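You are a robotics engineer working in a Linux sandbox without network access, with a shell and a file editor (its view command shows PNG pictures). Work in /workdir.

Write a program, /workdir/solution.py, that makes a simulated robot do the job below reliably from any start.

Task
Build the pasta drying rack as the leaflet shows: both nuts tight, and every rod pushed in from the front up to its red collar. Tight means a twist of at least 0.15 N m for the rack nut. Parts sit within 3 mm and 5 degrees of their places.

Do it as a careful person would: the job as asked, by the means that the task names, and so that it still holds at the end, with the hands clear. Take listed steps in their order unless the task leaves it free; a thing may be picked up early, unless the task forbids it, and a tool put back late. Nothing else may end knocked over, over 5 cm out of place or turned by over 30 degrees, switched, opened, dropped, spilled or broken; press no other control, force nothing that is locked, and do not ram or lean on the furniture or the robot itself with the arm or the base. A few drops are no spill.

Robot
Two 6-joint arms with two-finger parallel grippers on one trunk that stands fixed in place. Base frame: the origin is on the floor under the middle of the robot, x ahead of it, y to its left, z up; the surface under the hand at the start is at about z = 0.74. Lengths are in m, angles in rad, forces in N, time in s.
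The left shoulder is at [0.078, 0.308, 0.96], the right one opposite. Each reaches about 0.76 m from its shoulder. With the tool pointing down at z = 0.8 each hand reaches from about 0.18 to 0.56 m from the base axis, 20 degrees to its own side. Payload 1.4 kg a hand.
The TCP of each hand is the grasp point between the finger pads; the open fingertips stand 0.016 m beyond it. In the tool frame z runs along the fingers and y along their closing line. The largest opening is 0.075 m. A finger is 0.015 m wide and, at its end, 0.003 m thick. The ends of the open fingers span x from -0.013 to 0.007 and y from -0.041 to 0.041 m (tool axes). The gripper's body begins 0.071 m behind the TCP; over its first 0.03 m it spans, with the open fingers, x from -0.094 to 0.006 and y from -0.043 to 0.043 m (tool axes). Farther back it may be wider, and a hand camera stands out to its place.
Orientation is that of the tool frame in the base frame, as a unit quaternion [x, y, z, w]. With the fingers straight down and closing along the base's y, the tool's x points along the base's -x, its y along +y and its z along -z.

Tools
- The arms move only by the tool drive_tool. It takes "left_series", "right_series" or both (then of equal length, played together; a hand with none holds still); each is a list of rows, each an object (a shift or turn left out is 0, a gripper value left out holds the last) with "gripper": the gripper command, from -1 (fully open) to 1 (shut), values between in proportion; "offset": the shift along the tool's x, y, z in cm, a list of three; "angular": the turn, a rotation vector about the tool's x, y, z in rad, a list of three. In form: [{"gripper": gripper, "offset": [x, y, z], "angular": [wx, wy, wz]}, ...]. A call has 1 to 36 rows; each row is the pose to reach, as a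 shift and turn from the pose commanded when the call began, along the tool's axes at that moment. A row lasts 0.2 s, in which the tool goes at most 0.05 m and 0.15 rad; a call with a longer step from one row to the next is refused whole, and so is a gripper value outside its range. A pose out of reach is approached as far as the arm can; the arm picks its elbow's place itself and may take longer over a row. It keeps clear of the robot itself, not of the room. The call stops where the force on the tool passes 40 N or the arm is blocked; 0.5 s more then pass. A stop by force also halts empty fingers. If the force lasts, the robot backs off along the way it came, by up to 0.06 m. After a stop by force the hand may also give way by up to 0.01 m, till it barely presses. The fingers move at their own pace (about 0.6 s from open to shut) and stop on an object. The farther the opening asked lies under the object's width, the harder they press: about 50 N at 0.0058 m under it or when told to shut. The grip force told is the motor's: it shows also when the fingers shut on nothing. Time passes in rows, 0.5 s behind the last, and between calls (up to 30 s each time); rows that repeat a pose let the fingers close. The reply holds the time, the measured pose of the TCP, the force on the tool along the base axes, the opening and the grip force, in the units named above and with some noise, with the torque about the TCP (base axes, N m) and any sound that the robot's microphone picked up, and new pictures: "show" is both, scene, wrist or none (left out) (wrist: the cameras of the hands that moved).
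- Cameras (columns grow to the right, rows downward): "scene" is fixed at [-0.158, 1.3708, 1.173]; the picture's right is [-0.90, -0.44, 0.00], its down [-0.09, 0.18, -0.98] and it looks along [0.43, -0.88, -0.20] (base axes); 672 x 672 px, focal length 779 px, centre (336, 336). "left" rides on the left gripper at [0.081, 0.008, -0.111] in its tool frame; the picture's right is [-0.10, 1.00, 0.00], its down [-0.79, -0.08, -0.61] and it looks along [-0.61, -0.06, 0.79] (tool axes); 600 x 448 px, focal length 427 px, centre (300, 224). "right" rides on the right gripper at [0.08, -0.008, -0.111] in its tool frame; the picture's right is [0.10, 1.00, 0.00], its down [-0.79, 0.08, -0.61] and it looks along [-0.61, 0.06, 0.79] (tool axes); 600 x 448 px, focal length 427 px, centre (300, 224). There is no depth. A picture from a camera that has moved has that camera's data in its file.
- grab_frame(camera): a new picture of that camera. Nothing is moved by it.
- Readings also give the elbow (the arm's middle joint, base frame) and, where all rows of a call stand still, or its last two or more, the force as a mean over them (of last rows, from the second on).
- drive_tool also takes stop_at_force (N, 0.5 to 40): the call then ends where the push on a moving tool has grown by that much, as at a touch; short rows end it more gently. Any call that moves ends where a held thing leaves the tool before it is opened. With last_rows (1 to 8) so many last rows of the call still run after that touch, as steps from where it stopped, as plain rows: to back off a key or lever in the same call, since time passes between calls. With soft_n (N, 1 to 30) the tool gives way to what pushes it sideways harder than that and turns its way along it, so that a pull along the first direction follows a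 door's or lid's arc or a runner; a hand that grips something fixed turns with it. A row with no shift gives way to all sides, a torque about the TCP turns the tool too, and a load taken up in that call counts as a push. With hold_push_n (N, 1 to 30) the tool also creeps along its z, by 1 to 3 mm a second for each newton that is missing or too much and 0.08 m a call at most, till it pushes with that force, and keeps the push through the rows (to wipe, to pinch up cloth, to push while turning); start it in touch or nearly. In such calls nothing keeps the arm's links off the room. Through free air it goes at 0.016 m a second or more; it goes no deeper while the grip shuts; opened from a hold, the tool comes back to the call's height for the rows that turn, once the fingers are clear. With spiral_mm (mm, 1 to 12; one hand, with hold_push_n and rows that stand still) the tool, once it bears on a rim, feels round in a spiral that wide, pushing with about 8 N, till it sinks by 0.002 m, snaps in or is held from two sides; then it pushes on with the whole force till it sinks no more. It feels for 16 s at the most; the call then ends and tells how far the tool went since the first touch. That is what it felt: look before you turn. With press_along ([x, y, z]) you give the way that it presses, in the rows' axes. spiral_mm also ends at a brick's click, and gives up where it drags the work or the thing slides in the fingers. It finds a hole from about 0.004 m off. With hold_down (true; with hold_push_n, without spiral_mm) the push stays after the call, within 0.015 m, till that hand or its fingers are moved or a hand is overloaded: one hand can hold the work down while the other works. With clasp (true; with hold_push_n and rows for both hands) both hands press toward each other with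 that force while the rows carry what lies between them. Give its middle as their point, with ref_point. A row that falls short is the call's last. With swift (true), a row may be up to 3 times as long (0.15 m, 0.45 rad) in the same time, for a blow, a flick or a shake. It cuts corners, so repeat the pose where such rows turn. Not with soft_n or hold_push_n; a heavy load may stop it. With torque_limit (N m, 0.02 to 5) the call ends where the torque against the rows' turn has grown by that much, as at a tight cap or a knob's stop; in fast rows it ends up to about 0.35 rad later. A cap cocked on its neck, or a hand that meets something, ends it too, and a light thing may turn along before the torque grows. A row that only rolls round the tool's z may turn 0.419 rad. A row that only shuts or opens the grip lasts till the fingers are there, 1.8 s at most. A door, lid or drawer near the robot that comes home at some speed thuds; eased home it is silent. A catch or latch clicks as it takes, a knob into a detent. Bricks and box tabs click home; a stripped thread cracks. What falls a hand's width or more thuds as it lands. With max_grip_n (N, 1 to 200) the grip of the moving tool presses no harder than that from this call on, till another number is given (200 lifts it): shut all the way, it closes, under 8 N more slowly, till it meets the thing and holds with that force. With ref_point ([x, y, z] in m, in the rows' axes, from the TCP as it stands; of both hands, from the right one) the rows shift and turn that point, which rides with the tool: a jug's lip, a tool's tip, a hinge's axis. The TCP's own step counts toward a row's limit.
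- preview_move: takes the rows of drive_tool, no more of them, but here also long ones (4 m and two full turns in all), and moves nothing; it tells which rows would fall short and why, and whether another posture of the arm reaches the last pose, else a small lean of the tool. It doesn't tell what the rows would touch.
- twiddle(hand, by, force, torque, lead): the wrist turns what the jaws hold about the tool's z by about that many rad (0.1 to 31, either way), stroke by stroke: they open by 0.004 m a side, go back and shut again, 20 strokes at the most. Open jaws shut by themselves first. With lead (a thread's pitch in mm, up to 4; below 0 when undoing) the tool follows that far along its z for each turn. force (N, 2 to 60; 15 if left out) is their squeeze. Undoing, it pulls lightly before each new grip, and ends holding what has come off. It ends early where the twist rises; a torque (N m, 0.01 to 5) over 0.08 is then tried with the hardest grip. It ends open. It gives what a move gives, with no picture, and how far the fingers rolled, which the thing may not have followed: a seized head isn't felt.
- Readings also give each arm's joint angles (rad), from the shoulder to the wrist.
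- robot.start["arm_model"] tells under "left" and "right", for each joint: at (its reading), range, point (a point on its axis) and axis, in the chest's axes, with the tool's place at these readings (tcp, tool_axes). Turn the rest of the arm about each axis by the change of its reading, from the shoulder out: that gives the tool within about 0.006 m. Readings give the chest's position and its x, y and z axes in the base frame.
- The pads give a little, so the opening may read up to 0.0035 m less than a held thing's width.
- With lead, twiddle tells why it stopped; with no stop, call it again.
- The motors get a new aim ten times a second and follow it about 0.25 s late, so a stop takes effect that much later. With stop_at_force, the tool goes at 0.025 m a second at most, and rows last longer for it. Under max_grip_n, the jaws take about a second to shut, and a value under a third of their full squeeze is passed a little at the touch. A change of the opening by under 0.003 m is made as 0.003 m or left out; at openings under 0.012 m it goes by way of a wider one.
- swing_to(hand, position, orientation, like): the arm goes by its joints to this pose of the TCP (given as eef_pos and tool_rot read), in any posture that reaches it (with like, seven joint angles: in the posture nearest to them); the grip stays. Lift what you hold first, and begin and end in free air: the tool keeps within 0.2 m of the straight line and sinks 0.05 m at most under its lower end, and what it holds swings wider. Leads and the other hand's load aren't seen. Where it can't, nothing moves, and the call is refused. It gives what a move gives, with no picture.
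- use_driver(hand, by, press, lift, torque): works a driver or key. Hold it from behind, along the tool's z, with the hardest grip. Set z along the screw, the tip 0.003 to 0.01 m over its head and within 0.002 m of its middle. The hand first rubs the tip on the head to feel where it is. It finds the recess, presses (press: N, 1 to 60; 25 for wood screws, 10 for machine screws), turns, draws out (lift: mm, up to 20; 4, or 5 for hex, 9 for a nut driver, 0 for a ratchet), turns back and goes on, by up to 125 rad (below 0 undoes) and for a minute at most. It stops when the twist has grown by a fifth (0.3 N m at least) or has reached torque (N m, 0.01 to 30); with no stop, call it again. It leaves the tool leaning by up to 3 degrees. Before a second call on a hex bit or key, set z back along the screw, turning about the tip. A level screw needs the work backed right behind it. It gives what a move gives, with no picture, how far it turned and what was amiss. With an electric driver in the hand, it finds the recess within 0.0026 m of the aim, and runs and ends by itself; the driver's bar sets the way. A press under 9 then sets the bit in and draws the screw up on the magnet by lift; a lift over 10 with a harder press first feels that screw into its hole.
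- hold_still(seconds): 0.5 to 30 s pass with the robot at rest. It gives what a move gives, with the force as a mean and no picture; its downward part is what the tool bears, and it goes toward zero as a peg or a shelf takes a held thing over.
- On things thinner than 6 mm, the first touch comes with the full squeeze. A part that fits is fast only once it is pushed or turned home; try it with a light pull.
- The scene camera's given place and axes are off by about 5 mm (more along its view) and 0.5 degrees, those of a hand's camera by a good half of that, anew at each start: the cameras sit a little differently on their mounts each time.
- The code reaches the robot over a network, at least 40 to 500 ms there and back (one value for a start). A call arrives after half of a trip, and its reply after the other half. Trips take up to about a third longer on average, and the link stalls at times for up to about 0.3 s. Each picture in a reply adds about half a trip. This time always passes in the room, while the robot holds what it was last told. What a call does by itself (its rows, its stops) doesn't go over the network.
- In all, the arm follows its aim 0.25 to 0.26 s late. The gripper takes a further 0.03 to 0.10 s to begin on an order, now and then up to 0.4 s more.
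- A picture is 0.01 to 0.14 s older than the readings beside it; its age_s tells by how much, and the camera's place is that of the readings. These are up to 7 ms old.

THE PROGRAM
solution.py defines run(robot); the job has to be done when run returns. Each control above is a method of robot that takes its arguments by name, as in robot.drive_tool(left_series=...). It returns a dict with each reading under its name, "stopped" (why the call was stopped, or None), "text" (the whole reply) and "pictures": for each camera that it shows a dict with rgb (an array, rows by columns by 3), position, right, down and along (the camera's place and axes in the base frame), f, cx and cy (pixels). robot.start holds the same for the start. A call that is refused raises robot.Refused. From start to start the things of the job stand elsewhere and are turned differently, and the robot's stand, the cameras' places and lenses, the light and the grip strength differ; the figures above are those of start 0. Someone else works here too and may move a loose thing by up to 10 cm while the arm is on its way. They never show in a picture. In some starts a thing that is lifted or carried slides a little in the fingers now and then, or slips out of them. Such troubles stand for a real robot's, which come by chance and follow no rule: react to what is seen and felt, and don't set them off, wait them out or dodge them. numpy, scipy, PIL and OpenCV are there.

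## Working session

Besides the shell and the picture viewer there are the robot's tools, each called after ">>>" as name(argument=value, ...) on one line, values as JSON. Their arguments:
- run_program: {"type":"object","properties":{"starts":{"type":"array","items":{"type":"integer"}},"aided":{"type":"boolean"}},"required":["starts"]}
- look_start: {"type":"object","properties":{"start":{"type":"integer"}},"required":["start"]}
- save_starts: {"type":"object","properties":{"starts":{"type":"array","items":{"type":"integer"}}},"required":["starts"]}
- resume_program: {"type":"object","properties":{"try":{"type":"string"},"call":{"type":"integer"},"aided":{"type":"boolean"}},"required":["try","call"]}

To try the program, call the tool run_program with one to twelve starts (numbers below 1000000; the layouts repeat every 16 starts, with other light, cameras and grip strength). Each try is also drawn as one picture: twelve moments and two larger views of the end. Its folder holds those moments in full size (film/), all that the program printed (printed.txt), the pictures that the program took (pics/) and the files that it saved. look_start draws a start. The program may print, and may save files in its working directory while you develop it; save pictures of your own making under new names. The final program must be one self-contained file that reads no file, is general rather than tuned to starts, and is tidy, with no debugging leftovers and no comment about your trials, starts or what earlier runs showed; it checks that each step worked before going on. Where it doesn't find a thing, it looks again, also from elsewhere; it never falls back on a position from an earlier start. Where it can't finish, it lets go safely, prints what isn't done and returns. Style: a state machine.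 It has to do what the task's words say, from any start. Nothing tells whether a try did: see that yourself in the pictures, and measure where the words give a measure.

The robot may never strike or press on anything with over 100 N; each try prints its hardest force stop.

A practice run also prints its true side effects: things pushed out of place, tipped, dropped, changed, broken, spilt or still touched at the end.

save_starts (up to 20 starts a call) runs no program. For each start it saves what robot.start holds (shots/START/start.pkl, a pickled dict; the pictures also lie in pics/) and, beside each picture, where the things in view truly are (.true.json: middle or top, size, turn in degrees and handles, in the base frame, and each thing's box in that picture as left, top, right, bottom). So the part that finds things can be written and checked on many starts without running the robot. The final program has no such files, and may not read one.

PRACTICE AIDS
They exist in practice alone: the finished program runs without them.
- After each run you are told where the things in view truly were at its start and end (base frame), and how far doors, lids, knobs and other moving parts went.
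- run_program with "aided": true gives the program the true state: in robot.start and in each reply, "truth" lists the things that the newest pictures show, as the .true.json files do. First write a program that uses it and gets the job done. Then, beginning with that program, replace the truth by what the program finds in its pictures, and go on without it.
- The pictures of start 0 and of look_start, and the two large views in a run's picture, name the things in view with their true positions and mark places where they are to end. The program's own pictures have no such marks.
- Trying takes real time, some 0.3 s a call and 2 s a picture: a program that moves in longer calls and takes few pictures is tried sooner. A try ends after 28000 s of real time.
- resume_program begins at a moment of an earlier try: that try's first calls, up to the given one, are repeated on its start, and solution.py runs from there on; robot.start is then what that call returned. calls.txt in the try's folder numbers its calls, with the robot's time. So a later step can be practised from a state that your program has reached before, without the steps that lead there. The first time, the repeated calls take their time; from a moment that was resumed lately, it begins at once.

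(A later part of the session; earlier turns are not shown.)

```bash
cd /workdir; cat src/50_space*
```

```text
# ---------------------------------------------------------------- free space

class Space:
    """What an arm, with whatever it carries, has to keep clear of."""

    def __init__(self, world, arm, ignore=(), carried=None, opening=None, partner_at=None):
        self.arm, self.opening = arm, opening
        if carried is None:
            carried = [(part, part.frame) for part in world.known() if part.parent is arm]
        self.carried = carried
        self.locals = np.array([inverse(solid.frame) for solid in ROBOT_STAND])
        self.halves = np.array([solid.half for solid in ROBOT_STAND])
        self.cloud = STAND_CLOUD
        self.partner_hulls = arm.partner.hulls(partner_at)
        self.partner_cloud = np.vstack([apply(frame, hull.skin) for frame, hull in self.partner_hulls])
        for part in world.known():
            if part not in ignore and part not in dict(carried):
                moves = part.parent is arm.partner and partner_at is not None
                self.add(part, self.partner_hulls[-1][0] @ part.frame if moves else world.where(part))

    def add(self, part, frame):
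        self.locals = np.vstack([self.locals, [inverse(frame @ solid.frame) for solid in part.solids]])
        self.halves = np.vstack([self.halves, [solid.half for solid in part.solids]])
        self.cloud = np.vstack([self.cloud, apply(frame, part.cloud)])

    def gap_of(self, points):
        local = points @ self.locals[:, :3, :3].transpose(0, 2, 1) + self.locals[:, None, :3, 3]
        return min((np.abs(local) - self.halves[:, None]).max(2).min(), points[:, 2].min() - TABLE)

    def in_sight(self, eye, target):
        ray = np.linspace(eye, target + 0.035 * unit(eye - target), 40)
        return self.gap_of(ray) > 0.004 and all(hull.distance(apply(inverse(frame), ray)) > 0.008
                                                for frame, hull in self.partner_hulls)

    def partner_gap(self, postures):
        return min(hull.distance(apply(inverse(frame), self.partner_cloud))
                   for joints in postures for frame, hull in self.arm.hulls(joints, self.opening))

    def gap(self, joints):
        """The least distance between the arm or its load and anything else."""
        hulls = self.arm.hulls(joints, self.opening)
        gaps = [self.gap_of(np.vstack([apply(frame, hull.points) for frame, hull in hulls[:8] + hulls[9:]]))]
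        for frame, hull in hulls:
            local = inverse(frame)
            gaps += [hull.distance(apply(local, self.cloud)), hull.distance(apply(local, self.partner_cloud)) - 0.01]
        gaps.append(hulls[8][1].distance(apply(inverse(hulls[8][0]) @ hulls[-1][0], hulls[-1][1].points)) + 0.008)
        for part, grip in self.carried:
            frame = hulls[-1][0] @ grip
            points = apply(frame, part.cloud)
            gaps.append(self.gap_of(points))
            gaps += [hull.distance(apply(inverse(link), points)) for link, hull in hulls[8:10]]
            for solid in part.solids:
                local = inverse(frame @ solid.frame)
                gaps += [solid.distance(apply(local, self.cloud)).min(),
                         solid.distance(apply(local, self.partner_cloud)).min() - 0.01]
        return min(gaps)

    @staticmethod
    def straight(start, end, is_free):
        count = int(np.abs(end - start).max() / 0.04) + 2
        path = np.linspace(start, end, count)
        order = sorted(range(1, count), key=lambda i: -(i & -i))
        return list(path[1:]) if all(is_free(path[i]) for i in order) else None

    def route(self, end):
        """A joint path from the arm's place to end, or None. It keeps the wider of the margins if it can."""
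        start = self.arm.joints
        ends = [(joints, 0.8 * self.gap(joints) - 0.001) for joints in (start, end)]
        for margin, growth, tries in ((0.022, 0.05, 150), (0.015, 0.0, 500)) if ends[1][1] > -0.0035 else ():
            path = self.connect(start, end, tries, lambda joints: self.gap(joints) > min(
                [margin] + [gap + growth * norm(joints - other) for other, gap in ends]))
            if path:
                return path
        return None

    def connect(self, start, end, tries, is_free):
        """Grows a tree of postures from either end till the two meet."""
        arm, path = self.arm, self.straight(start, end, is_free)
        if path:
            return path
        random = np.random.default_rng(0)
        trees = [[(start, [])], [(end, [])]]
        for count in range(tries):
            grown, other = trees[count % 2], trees[1 - count % 2]
            joints, way = grown[random.integers(len(grown)) if count > 40 else 0]
            shift = random.normal(0, 0.04, 3) + [-0.03, 0, 0.04]
            step = np.linalg.lstsq(arm.jacobian(joints), np.r_[shift, random.normal(0, 0.1, 3)], rcond=0.05)[0]
            via = np.clip(joints + step * min(1, 0.6 / np.abs(step).max()), *(arm.limits + [0.04, -0.04]).T)
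            leg = is_free(via) and self.straight(joints, via, is_free)
            if not leg:
                continue
            grown.append((via, way + leg))
            goal, back = min(other, key=lambda node: norm(node[0] - via) + 0.02 * len(node[1]))
            bridge = self.straight(via, goal, is_free)
            if bridge:
                path = [grown[0][0]] + way + leg + bridge[:-1] + back[::-1] + [other[0][0]]
                return (path if count % 2 == 0 else path[::-1])[1:]
        return None


# ---------------------------------------------------------------- finding things

class Map:
    """What several pictures agree on, seen from above."""
    CELL, LOW, SHAPE = 0.0025, np.array([0.12, -0.7]), (280, 600)

    def __init__(self, pictures):
        self.pictures = pictures
        self.cells = np.moveaxis(np.indices(self.SHAPE), 0, -1) * self.CELL + self.LOW
        self.layers = {}

    def evidence(self, kind, height):
        """From -1 (no picture shows the material there) to nearly 1 (many do)."""
        if (kind, height) not in self.layers:
            points = np.dstack([self.cells, np.full(self.SHAPE, height)])
            total, count = -0.3, 0.3
            for picture in self.pictures:
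                seen = apply(inverse(picture.frame), points)
                pixels = picture.project(seen)
                share = picture.is_free(pixels, seen[..., 2]) * (0.6 if picture.camera == "scene" else 1)
                total = total + share * (2 * picture.sample(pixels, likeness(picture.image, kind)) - 1)
                count = count + share
            self.layers[kind, height] = (total / count).astype(np.float32)
        return self.layers[kind, height]

    def views(self, places):
        """How many of the hands' pictures show these places on the table."""
        count = np.zeros(len(places))
        for picture, corner in itertools.product(self.pictures, corners((-0.04, -0.04, TABLE), (0.04, 0.04, TABLE))):
            seen = apply(inverse(picture.frame), np.c_[places, np.zeros(len(places))] + corner)
            count += picture.is_free(picture.project(seen), seen[:, 2]) * (seen[:, 2] < 0.55) / 8
        return count

    def read(self, layer, places):
        cells = ((places - self.LOW) / self.CELL)[..., ::-1].astype(np.float32)
        return cv2.remap(layer, cells.reshape(len(cells), -1, 2), None, cv2.INTER_LINEAR).reshape(places.shape[:-1])

    def spots(self, layer, radius, least):
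        """The middles of small patches, best first."""
        smooth = cv2.GaussianBlur(layer, (0, 0), radius / self.CELL / 2)
        peaks = (smooth >= cv2.dilate(smooth, np.ones((11, 11), np.uint8))) & (smooth > least)
        return self.cells[peaks][np.argsort(-smooth[peaks])][:20]

    def bar(self, layer, length, width, places=None, ahead=0.0):
        """Score, place and yaw of the best fitting rectangle; its middle lies ahead of the place."""
        if places is None:
            places = self.cells[::2, ::2][cv2.blur(layer, (3, 3))[::2, ::2] > 0]
        if not len(places):
            return -1.0, None, None
        along = np.linspace(-0.47, 0.47, 16) * length
        inside = [(x, y * width) for x in along for y in (-0.35, 0, 0.35)]
        around = [(x, y * (width / 2 + 0.011)) for x in along for y in (-1, 1)]
        around += [(x * (length / 2 + out), y * width) for x in (-1, 1) for out in (0.008, 0.018) for y in (-0.3, 0.3)]
        offsets, best = np.array(inside + around) + [ahead, 0], (-1.0, None, None)
        for yaw in np.arange(0, 360 if ahead else 180, 2) * DEG:
            values = self.read(layer, places[:30000, None] + offsets @ turn(yaw * EZ)[:2, :2].T)
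            scores = values[:, :len(inside)].mean(1) - values[:, len(inside):].mean(1)
            if scores.max() > best[0]:
                best = float(scores.max()), places[scores.argmax()], yaw
        return best
```

```bash
cd /workdir; cat src/60_skills*
```

```text
# ---------------------------------------------------------------- grips

# frame: the tool's pose in the part's axes; width: of the part there; opening: of the fingers on the way in.
Grip = namedtuple("Grip", "frame width opening cost")
BACK, LIFT = pose((0, 0, -0.05)), 0.036 * EZ


def grips_of(kind):
    """The ways to hold a part, each for one of its symmetric poses."""
    if kind == "post":
        spots = [(POST_LENGTH - 0.02, 35, 0), (POST_LENGTH - 0.018, 25, 0.2), (POST_LENGTH - 0.025, 47, 0.2),
                 (POST_LENGTH - 0.03, 62, 0.6), (POST_LENGTH - 0.04, 80, 1.2), (0.09, 90, 2), (0.08, 115, 2.5)]
        return [Grip(pose(height * EZ, hand_axes(0, pitch * DEG)) @ pose(-shallow * EZ), POST_SIDE, 0.06,
                     cost + 200 * shallow) for height, pitch, cost in spots for shallow in (0, 0.008)[:1 + (pitch > 50)]]
    if kind == "beam":
        level = [Grip(pose(place * EX, hand_axes((yaw - 90) * DEG, np.pi / 2, roll * DEG)), BEAM_SIZE[2], 0.06,
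                      abs(yaw) / 100 + 20 * abs(place))
                 for place in (0, -0.038, 0.038) for yaw in (0, -15, 15, -30, 30) for roll in (-90, 90)]
        above = [Grip(pose(rotation=turn(tip * DEG * EX))
                      @ pose((place, 0, 0.007 + abs(lean) / 15000 + abs(tip) / 2700), hand_axes(0, lean * DEG)),
                      BEAM_SIZE[1], 0.048 if tip else 0.06, abs(lean - 10) / 40 + abs(tip) / 8 + 6 * abs(place))
                 for place in (-0.065, 0.04) for lean in (15, 0, 30, -15) for tip in (0, -12, 12, -22, 22)]
        return level + above
    if kind == "nut":
        return [Grip(pose((0, 0, 0.012), hand_axes(0, pitch * DEG)) @ pose((0.002, 0, -0.0095)), 2 * NUT_RADIUS, 0.045,
                     abs(pitch - 22) / 30) for pitch in (0, 12, 25, 32, 38)]
    return [Grip(pose((place, 0, 0.005), hand_axes(0, pitch * DEG)), 2 * ROD_RADIUS, 0.021,
                 abs(pitch - 30) / 30 + cost) for place, cost in ((-0.042, 0), (0.05, 1.5))
            for pitch in (30, 15, 42, 0, -20)]


def symmetries_of(kind):
    if kind == "beam":
        return [pose(rotation=turn(np.pi * axis)) for axis in (0 * EX, EZ, EX, EY)]
    axis, count = {"post": (EZ, 4), "nut": (EZ, 18), "rod": (EX, 12)}[kind]
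    return [pose(rotation=turn(2 * np.pi * k / count * axis)) for k in range(count)]


def rests_of(kind):
    """The poses in which a part stays on a level top, against a frame on that top."""
    if kind == "post":
        return [pose((-POST_LENGTH / 2, 0, POST_SIDE / 2), turn(np.pi / 2 * EY))]
    if kind == "beam":
        return [pose(BEAM_SIZE[2] / 2 * EZ)]
    if kind == "nut":
        return [np.eye(4)]
    slope = (COLLAR_RADIUS - ROD_RADIUS) / (ROD_HALF - COLLAR_FRONT)
    return [pose((COLLAR_RADIUS + slope * COLLAR_FRONT) * EZ, turn(slope * EY))]


# ---------------------------------------------------------------- moving, looking, taking

# Standard deviations along and about the world's axes or, for a part in a hand, the tool's.
LYING = np.array([0.004, 0.004, 0.0001, 0.0002, 0.0002, 2 * DEG])
STANDING = np.array([0.004, 0.004, 0.0005, 0.005, 0.005, DEG])
SLIDE = np.array([0.0003] * 3 + [0.004] * 3)
SLIP = np.array([0.002, 0.0004, 0.002, 0.005, 0.025, 0.005])
NUDGED = np.array([0.0002, 0.0002, 0, 0, 0, 0.001])
STILL = np.zeros(6)


class Bench:
    """The skills that the steps of the job are made of."""
    # Poses of the left hand: TCP, then yaw, pitch and roll in degrees. The right hand mirrors them.
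    HOME = ((0.25, 0.47, 1.0), 15, 10, 0)
    FIRST_VIEWS = [((0.30, 0.45, 0.98), 10, 10, -60), ((0.30, 0.38, 0.93), 10, 15, 0), ((0.27, 0.30, 0.90), -10, 0, 0),
                   ((0.28, 0.28, 0.92), -40, 55, 0), ((0.33, 0.18, 1.0), -30, 40, 40), ((0.30, 0.12, 1.02), -50, 45, -50),
                   ((0.28, 0.15, 0.97), -10, 10, 0), ((0.27, 0.30, 0.98), -35, 15, 0)]

    def __init__(self, robot):
        self.robot = robot
        self.world = World(robot)
        self.arms = list(self.world.arms.values())
        self.base, self.beam, self.rest = (self.world.all(kind)[0] for kind in ("base", "beam", "rest"))
        self.posts, self.nuts, self.rods = (self.world.all(kind) for kind in ("post", "nut", "rod"))
        self.homes = {arm: self.posture(arm, self.HOME) for arm in self.arms}
        self.random = np.random.default_rng(0)
        self.first_poses = {}
        self.troubles = 0

    def whim(self):
        """Noise on the costs, so that what has just failed is tried in another way."""
        return self.random.uniform(0, 0.6 * self.troubles)

    # ---- motion

    @staticmethod
    def posture(arm, view, shift=0.0):
        (x, y, z), yaw, pitch, roll = view
        axes = hand_axes(arm.sign * yaw * DEG, pitch * DEG, arm.sign * roll * DEG)
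        return arm.solve(shifted(pose((x, arm.sign * y, z), axes), shift))

    def held(self, arm):
        return next((part for part in self.world.known() if part.parent is arm), None)

    def feel_hold(self, arm):
        part = self.held(arm)
        if part and arm.opening < 0.5 * arm.grip.width:
            self.world.forget(part)
            arm.load = 0
            raise Setback("the %s slipped out of the %s hand" % (part.kind, arm.side))

    def follow(self, arm, path, opening=None, pace=1.0, push=0.0):
        if path is None:
            raise Setback("the %s arm finds no way to a pose" % arm.side)
        stopped = arm.drive(path, opening, pace, push)["stopped"]
        self.feel_hold(arm)
        if stopped:
            raise Setback("the %s arm was stopped: %s" % (arm.side, stopped))

    def go(self, arm, joints, opening=None):
        """Goes to a posture by a free way."""
        if joints is None:
            raise Setback("a pose is out of the %s arm's reach" % arm.side)
        widest = max(arm.opening, opening or 0)
        path = Space(self.world, arm, opening=widest).route(joints)
        if path is None and self.is_idle(arm.partner) and joints is not self.homes[arm]:
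            self.park(arm.partner)
            path = Space(self.world, arm, opening=widest).route(joints)
        self.follow(arm, path, opening)
        if np.abs(arm.joints - joints).max() > 0.06:
            dbg('re-anchor', mm(arm.joints - joints))
            arm.command = arm.joints.copy()
            self.follow(arm, [joints])

    def glide(self, arm, *goals, pace=0.6, push=0.0):
        """Goes in straight lines."""
        self.follow(arm, arm.line(goals), pace=pace, push=push)

    def feed(self, arm, goal, way, point, limit, step=0.006):
        """Works the tool to goal along way, pushing harder while it does not get on. Returns what is left."""
        force, left = 0.0, np.inf
        while force <= limit:
            now = (goal[:3, 3] - arm.tool()[:3, 3]) @ way
            dbg('   feed left', mm(now), 'force', force, arm.force)
            if now < 0.0005:
                break
            force += 2.5 if now > left - 0.25 * step else 0
            left = now
            joints = arm.solve(shifted(goal, -way * max(0, left - step)), arm.joints, margin=0.01)
            if joints is None or arm.lean(joints, force * way, point, 2)["stopped"]:
                break
        self.feel_hold(arm)
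        return (goal[:3, 3] - arm.tool()[:3, 3]) @ way

    def withdraw(self, arm):
        """Takes a hand that is at work straight back to where it can move freely."""
        goal, arm.retreat = arm.retreat, None
        if goal is not None:
            self.glide(arm, goal, pace=0.5)

    def is_idle(self, arm):
        return self.held(arm) is None and arm.retreat is None

    def park(self, arm):
        if np.abs(arm.joints - self.homes[arm]).max() > 0.1:
            self.go(arm, self.homes[arm], None if self.held(arm) else MAX_OPENING)

    def make_room(self, arm, postures):
        postures = [joints for joints in postures if joints is not None]
        if postures and self.is_idle(arm.partner) and Space(self.world, arm).partner_gap(postures) < 0.03:
            self.park(arm.partner)

    @staticmethod
    def reach(space, tools, least=0.001):
        """A cost for their awkwardness and the postures for a run of tool poses, or None."""
        postures, limits = [], space.arm.limits
        for tool in tools:
            postures.append(space.arm.solve(tool, postures[-1] if postures else None, margin=0.04 + 5 * least))
            if postures[-1] is None:
                return None
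        if not all(space.gap(joints) > least for joints in postures):
            return None
        slack = np.minimum(postures - limits[:, 0], limits[:, 1] - postures).min(0)
        return float(np.maximum(0, [0.3, 0.3, 0.4, 0.25, 0.5, 0.3] - slack).sum() * 4), postures

    def room(self, arm, opening=None, carried=(), ignore=()):
        """The space as it will be with the other arm parked."""
        others = [part for part in self.world.known() if part.is_held()]
        return Space(self.world, arm, list(ignore) + others, list(carried), opening, self.homes[arm.partner])

    def is_clear(self, part, frame, least):
        """Whether a part that lies there is clear of the others, and of the cradles that the rods came in."""
        others = [apply(self.world.where(other), other.cloud) for other in self.world.known() if other is not part]
        others += [apply(shifted(place, side * EY), other.cloud) for other, place in self.first_poses.items()
                   if other.kind == "rod" for side in (-0.018, 0.018)]
        return all(solid.distance(apply(inverse(frame @ solid.frame), np.vstack(others))).min() > least
                   for solid in part.solids)

    # ---- looking

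    def watch(self, arm, target, postures=(), elevation=30, distance=0.22, facing=None):
        """Takes a picture of a place, from the side of facing if that can be, clear of the other arm's postures."""
        world = self.world
        spaces = [Space(world, arm, opening=0.07, partner_at=joints) for joints in [None, *postures]]
        near = heading(arm.points[0] - target)
        wanted = near if facing is None else heading(facing)
        views = itertools.product(near + np.arange(-100, 101, 12.5) * DEG, (10, 22, 35, 50, 65), (0, 0.05, 0.11, 0.19))
        for azimuth, rise, farther in sorted(views, key=lambda view: abs(wrap(view[0] - wanted)) * 1.5
                                             + abs(view[1] - elevation) / 20 + view[2] / 0.08 + self.whim()):
            eye = target + (distance + farther) * (turn(azimuth * EZ) @ turn(-rise * DEG * EY))[:, 0]
            axes = hand_axes(azimuth + np.pi, (62 - rise) * DEG)
            joints = arm.solve(pose(eye - axes @ arm.seat[:3, 3], axes), margin=0.06)
            if joints is None or not spaces[0].in_sight(eye, target):
                continue
            path = all(space.gap(joints) > 0.018 for space in spaces) and spaces[0].route(joints)
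            if path:
                dbg('watch', arm.side, 'off', dg(wrap(azimuth - wanted)), 'rise', rise, farther)
                self.follow(arm, path, 0.07)
                return world.look(arm.side)
        return None

    def track(self, camera, spreads):
        """Looks, allowing that some parts have shifted by their spreads, or by much more if they fit badly."""
        world = self.world
        picture = world.grab(camera)
        for part, spread in spreads.items():
            world.loosen(part, spread)
        world.update(picture)
        for part in spreads:
            if part.is_amiss(0.45):
                world.recover(picture, part)
        return picture

    def find_base(self, plan):
        reachable = np.array(list(itertools.product(np.arange(0.25, 0.65, 0.005), np.arange(-0.3, 0.3, 0.005))))
        score, place, yaw = plan.bar(plan.evidence("brown", TABLE + 0.024), *BASE_SIZE[:2], reachable)
        dbg('base', score, place)
        if score > 0.5:
            yaw = np.pi / 2 + wrap(yaw - np.pi / 2, np.pi)
            self.world.put(self.base, flat(*place, TABLE + BASE_SIZE[2] / 2, yaw), LYING * [5, 5, 1, 1, 1, 2])

    def admit(self, kind, frame, spread, plan, least=0.45):
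        """Takes a guess for a missing part if its outline is there and it is not a known one."""
        world = self.world
        part = next((part for part in world.all(kind) if part.frame is None), None)
        others = [world.where(other)[:3, 3] for other in world.all(kind) if other.frame is not None]
        apart = 0.012 if kind == "rod" else 0.024
        if part and all(norm(other - frame[:3, 3]) > apart for other in others):
            last_place, share = part.last_place, world.trial(part, frame, spread, plan.pictures)
            dbg('admit', kind, frame[:2, 3], dg(heading(frame[:3, 0])), '%.2f' % share, part.expected)
            if share < least or any(norm(other - world.where(part)[:3, 3]) < apart for other in others):
                world.forget(part)
                part.last_place = last_place

    def find_parts(self, plan):
        missing = {part.kind for part in self.world.parts if part.frame is None}
        if "post" in missing:
            layers = np.array([plan.evidence("wood", TABLE + height) for height in (0.04, 0.065, 0.09, 0.13, 0.17)])
            for a, b in itertools.combinations(plan.spots((layers.min(0) + layers.mean(0)) / 2, 0.012, 0.2)[:4], 2):
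                if abs(norm(a - b) - 0.18) < 0.02:
                    yaw = heading(a - b)
                    for place in (a, b):
                        self.admit("post", flat(*place, TABLE + REST_SIZE[2], yaw), STANDING, plan)
                    self.admit("rest", flat(*(a + b) / 2, TABLE + REST_SIZE[2] / 2, yaw), LYING, plan)
        if "beam" in missing:
            score, place, yaw = plan.bar(plan.evidence("wood", TABLE + 0.018), *BEAM_SIZE[:2])
            if score > 0.6:
                self.admit("beam", flat(*place, TABLE + BEAM_SIZE[2] / 2, yaw), LYING, plan)
        if "nut" in missing:
            for place in plan.spots(plan.evidence("green", TABLE + 0.014), 0.012, 0.0):
                self.admit("nut", flat(*place, TABLE, 0), LYING, plan)
        if "rod" in missing:
            wood = np.maximum(plan.evidence("wood", ROD_LEVEL), plan.evidence("red", ROD_LEVEL))
            collar = (COLLAR_BACK + COLLAR_FRONT) / 2
            for place in plan.spots(plan.evidence("red", ROD_LEVEL), 0.005, -0.5):
                near = place + np.array(list(itertools.product((-0.002, 0, 0.002), repeat=2)))
                score, place, yaw = plan.bar(wood, 2 * ROD_HALF, ROD_RADIUS, near, -collar)
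                if score > 0.6:
                    self.admit("rod", flat(*place, ROD_LEVEL, yaw) @ pose(-collar * EX),
                               [0.003, 0.003, 0.0003, 0.002, 0.002, 2 * DEG], plan)

    def missing(self):
        return [part for part in self.world.parts if part.frame is None and part.kind in MASS]

    def first_look(self):
        """Finds the base, and with it the gross errors of the arms; then the other parts and the fine ones."""
        world = self.world
        for arm in self.arms:
            self.go(arm, self.homes[arm], MAX_OPENING)
        pictures = [world.grab("scene")]
        for arm in self.arms:
            for view in self.FIRST_VIEWS:
                joints = self.posture(arm, view, np.array([-0.01, 0, 0.03]) * self.whim())
                if joints is not None:
                    self.go(arm, joints)
                    pictures.append(world.grab(arm.side))
            self.park(arm)
            world.fit_seat(arm, [picture for picture in pictures if picture.camera == arm.side])
        self.find_base(Map(pictures))
        if self.base.frame is None:
            raise Setback("the base is not to be seen")
        world.calibrate(pictures, 60)
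        for widest in (15, 8):
            self.find_parts(Map(pictures))
            world.calibrate(pictures, widest)
        return pictures

    def search(self, pictures, around, tries=16):
        """Looks over the table, least seen places near around first, till no part is missing."""
        places = np.array(list(itertools.product((0.25, 0.36, 0.47, 0.58), np.arange(-0.55, 0.56, 0.11))))
        remote = np.linalg.norm(places[:, None] - np.array(around)[:, :2], axis=2).min(1) / 0.25
        for _ in range(tries):
            if not self.missing():
                return
            best = np.argmin(Map(pictures).views(places) + remote)
            remote[best] += 1
            for arm in sorted(filter(self.is_idle, self.arms), key=lambda arm: -arm.sign * places[best, 1]):
                picture = self.watch(arm, np.r_[places[best], TABLE], elevation=65, distance=0.3)
                if picture:
                    pictures.append(picture)
                    self.find_parts(Map(pictures))
                    break

    # ---- taking and laying down

    def pick_options(self, part, frame, choices):
        """Those of the choices (cost, arm, grip) in which a part at frame can be taken, best first."""
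        options, spaces = [], {}
        for cost, arm, grip in ranked(choices):
            if len(options) >= 4 and cost > ranked(options)[3][0]:
                break
            if (arm, grip.opening) not in spaces:
                spaces[arm, grip.opening] = self.room(arm, grip.opening, ignore=[part])
                spaces[arm, grip.opening].add(part, frame)
            for symmetry in symmetries_of(part.kind):
                tool = frame @ symmetry @ grip.frame
                if tool[2, 2] > 0.1 or (part.kind != "beam" and abs(tool[2, 1]) > 0.3):
                    continue
                found = self.reach(spaces[arm, grip.opening], [tool, tool @ BACK])
                if found and arm.solve(shifted(tool, LIFT), found[1][0]) is not None:
                    options.append((cost + found[0] + self.whim(), arm, grip, symmetry))
        return ranked(options)

    def meet(self, giver, between):
        """A pose of the giver's tool, easy on both arms, with the other tool at between from it."""
        arms = giver, giver.partner
        place = self.random.uniform((0.27, -0.12, 0.88), (0.45, 0.12, 1.15))
        easy = np.concatenate([(0.6 * arm.sign, 0, 1.9, 0, np.pi / 2, 0) for arm in arms])
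        easy += self.random.normal(0, 1, 12) * np.tile([0.2, 0.2, 0.2, 0.5, 0.4, 0.9], 2)
        joints, weights = easy.copy(), np.r_[[100] * 3, [30] * 3, [12] * 3, np.tile([1, 0.5, 1, 1, 1.5, 0.7], 2)]
        for _ in range(12):
            (first, *screws), (second, *others) = arms[0].nominal(joints[:6]), arms[1].nominal(joints[6:])
            goal = first @ between
            own, other = (np.hstack([cross(axes, frame[:3, 3] - points), axes]).T
                          for frame, (points, axes) in ((goal, screws), (second, others)))
            slopes = np.vstack([np.hstack([-own, other]), np.hstack([0 * own, other])[:3], np.eye(12)])
            miss = np.r_[difference(goal, second), place - second[:3, 3], easy - joints]
            step = np.linalg.lstsq(slopes * weights[:, None], miss * weights, rcond=None)[0]
            joints += step / max(1, np.abs(step).max() / 0.6)
        return arms[0].nominal(joints[:6])[0]

    def plan_hand_over(self, giver, tool, grip_frame, part, choices):
        """Cost, a posture of the giver, whose tool is now so turned, and the grip and symmetry in which the
        other hand can take the part there in one of the choices. None if there is none."""
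        taker, options = giver.partner, []
        pairs = [(cost, grip, symmetry, inverse(grip_frame) @ symmetry @ grip.frame)
                 for cost, arm, grip in ranked(choices) if arm is taker for symmetry in symmetries_of(part.kind)]
        pairs = [pair for pair in pairs if giver.hand_gap(pair[3], pair[1].opening) > 0.012]
        carrying = self.room(giver, carried=[(part, inverse(grip_frame))], opening=0.06)
        for count in range(600 if pairs else 0):
            if len(options) >= 8 or (options and count > 150):
                break
            cost, grip, symmetry, between = pairs[int(len(pairs) * self.random.random() ** 2)]
            meeting = self.meet(giver, between)
            given = self.reach(carrying, [meeting, meeting @ BACK], 0.008)
            if given and carrying.gap(given[1][0]) > 0.02:
                space = Space(self.world, taker, [part], [], grip.opening, given[1][0])
                space.add(part, meeting @ inverse(grip_frame))
                taken = self.reach(space, [meeting @ between, meeting @ between @ BACK], 0.002)
                if taken:
                    swing = norm(difference(meeting, tool)[3:])
                    options.append((cost + given[0] + taken[0] + swing, given[1][0], grip, symmetry))
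        dbg('hand-over options', len(pairs), len(options), count if pairs else None, [round(o[0], 2) for o in options])
        return cheapest(options)

    def confirm(self, arm, part):
        """Looks at a part that is about to be taken; it may have been moved."""
        in_hand = part.is_held()
        self.track(arm.side, {part: np.array([1, 1, 1, 5, 5, 5] if in_hand else [1, 1, 0, 0, 0, 5]) * 0.0005})
        dbg('confirm', part.kind, part.matched, part.expected)
        if part.is_amiss(0.25):
            if not in_hand:
                self.world.forget(part)
            raise Setback("the %s is not where it was" % part.kind)

    def grasp(self, arm, part, grip, symmetry):
        """Shuts a hand on a part; the other hand lets go if it holds it."""
        world = self.world
        world.relabel(part, symmetry)

        def goal():
            return world.where(part) @ grip.frame

        postures = [arm.solve(goal() @ BACK), arm.solve(goal())]
        self.make_room(arm, postures)
        self.go(arm, postures[0], grip.opening)
        self.confirm(arm, part)
        arm.grip, arm.retreat = grip, goal() @ BACK
        self.glide(arm, goal() @ pose((0, 0, -0.025)))
        self.confirm(arm, part)
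        self.glide(arm, goal() @ pose((0, 0, -0.015)), goal(), pace=0.4)
        arm.settle(goal(), close=0.0013, square=0.03, tries=3)
        width = arm.set_fingers(0)
        dbg('grasp', part.kind, arm.side, 'width', mm(width), 'miss', mm((inverse(goal()) @ arm.tool())[:3, 3]))
        if not -0.005 < width - grip.width < 0.009:
            raise Setback("the %s hand did not get hold of the %s" % (arm.side, part.kind))
        giver, closing = part.parent, arm.tool()[:3, 1]
        frame = shifted(world.where(part), closing * ((arm.tool()[:3, 3] - goal()[:3, 3]) @ closing))
        world.put(part, frame, [0.0012, 0.0012, 0.0012, 0.02, 0.02, 0.02], arm)
        arm.load, arm.retreat = MASS[part.kind], None
        if isinstance(giver, Arm):
            self.let_go(giver)

    def check_hold(self, arm):
        """Finds how the held part lies in the fingers now."""
        self.feel_hold(arm)
        part = self.held(arm)
        self.track(arm.side, {part: SLIP})
        if part.is_amiss():
            self.track("scene", {part: SLIP})
        if part.is_amiss() and self.is_idle(arm.partner):
            if self.watch(arm.partner, self.world.where(part)[:3, 3], distance=0.3):
                self.track(arm.partner.side, {part: SLIP})
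        if part.is_amiss():
            raise Setback("the %s is not to be made out in the hand" % part.kind)

    def let_go(self, arm, retreat=None):
        arm.load, arm.retreat = 0, arm.tool() @ BACK if retreat is None else retreat
        arm.set_fingers(arm.grip.opening)
        self.withdraw(arm)

    def pick_up(self, part, finals, every):
        """Lifts a part in one of the final grips, or else in the one from which it is best handed over."""
        frame = self.world.where(part)
        option, hand_over = cheapest(self.pick_options(part, frame, finals)), None
        if option is None:
            options = [option for arm in self.arms for option in
                       self.pick_options(part, frame, [choice for choice in every if choice[1] is arm])[:2]]
            if not options:
                raise Setback("the %s is out of reach" % part.kind)
            plans = [self.plan_hand_over(arm, frame @ symmetry @ grip.frame, grip.frame, part, finals)
                     for _, arm, grip, symmetry in options]
            option, hand_over = min(zip(options, plans), key=lambda pair: pair[0][0] + (pair[1] or [100])[0])
        cost, arm, grip, symmetry = option
        dbg('pick', part.kind, arm.side, 'cost %.2f' % cost, mm(grip.frame[:3, 3]), dg(np.arccos(-grip.frame[2, 2])))
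        self.grasp(arm, part, grip, symmetry)
        arm.retreat = shifted(arm.tool(), LIFT)
        self.withdraw(arm)
        self.check_hold(arm)
        return hand_over

    def lay_down(self, arm, choices=()):
        """Lays the held part on a free spot among the others, where it is best taken in one of the choices."""
        world, part, options = self.world, self.held(arm), []
        space = self.room(arm, arm.grip.opening)
        places = np.array([frame[:3, 3] for frame in self.first_poses.values()])
        poses = [rest @ symmetry for rest in rests_of(part.kind) for symmetry in symmetries_of(part.kind)]
        poses = [frame for frame in poses if (frame @ inverse(part.frame))[2, 2] < -0.4]
        for _ in range(2000 if poses else 0):
            x, y, _ = self.random.dirichlet([0.1] * len(places)) @ places
            frame = flat(x, y, TABLE, self.random.uniform(-np.pi, np.pi)) @ poses[self.random.integers(len(poses))]
            tool = frame @ inverse(part.frame)
            found = self.is_clear(part, frame, 0.03) and self.reach(space, [shifted(tool, 0.04 * EZ), tool, tool @ BACK], -0.003)
            if found:
                options.append((found[0] + (cheapest(self.pick_options(part, frame, choices)) or [100])[0], found[1], frame))
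            if len(options) >= 12:
                break
        if not options:
            raise Setback("there is no room to lay the %s down" % part.kind)
        cost, postures, frame = cheapest(options)
        dbg('lay down', part.kind, mm(frame[:3, 3]), cost)
        self.make_room(arm, postures)
        self.go(arm, postures[0])
        self.check_hold(arm)
        arm.retreat, goal = arm.tool(), frame @ inverse(part.frame)
        self.glide(arm, shifted(goal, 0.006 * EZ), pace=0.4)
        self.feed(arm, shifted(goal, -0.002 * EZ), -EZ, None, 2.5, 0.004)
        world.put(part, frame, LYING)
        self.let_go(arm)
        self.track(arm.side, {part: STILL})

    def fetch(self, part, plan):
        """Gets a part into a grip for which plan(arm, grip, least gap) finds a way to put it in, passing it
        from hand to hand or laying it down if need be. Returns the arm and that way."""
        every = [(grip.cost, arm, grip) for arm in self.arms for grip in grips_of(part.kind)]
        finals = [(cost + way[0], arm, grip) for cost, arm, grip in every for way in [plan(arm, grip, 0.003)] if way]
        if not finals:
            raise Setback("neither arm can bring the %s to its place" % part.kind)
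        for _ in range(5):
            hand_over = None if part.is_held() else self.pick_up(part, finals, every)
            arm, grip_frame = part.parent, inverse(part.frame)
            way = plan(arm, arm.grip._replace(frame=grip_frame), -0.002)
            if way:
                return arm, way
            hand_over = (hand_over or self.plan_hand_over(arm, arm.tool(), grip_frame, part, finals)
                         or self.plan_hand_over(arm, arm.tool(), grip_frame, part, every))
            if hand_over is None:
                self.lay_down(arm, finals + [(20 + cost, *choice) for cost, *choice in every])
                continue
            self.make_room(arm, hand_over[1:2])
            self.go(arm, hand_over[1])
            self.check_hold(arm)
            self.track("scene", {part: STILL})
            self.grasp(arm.partner, part, *hand_over[2:])
            self.check_hold(arm.partner)
        raise Setback("no grip on the %s lets it be put in" % part.kind)
```

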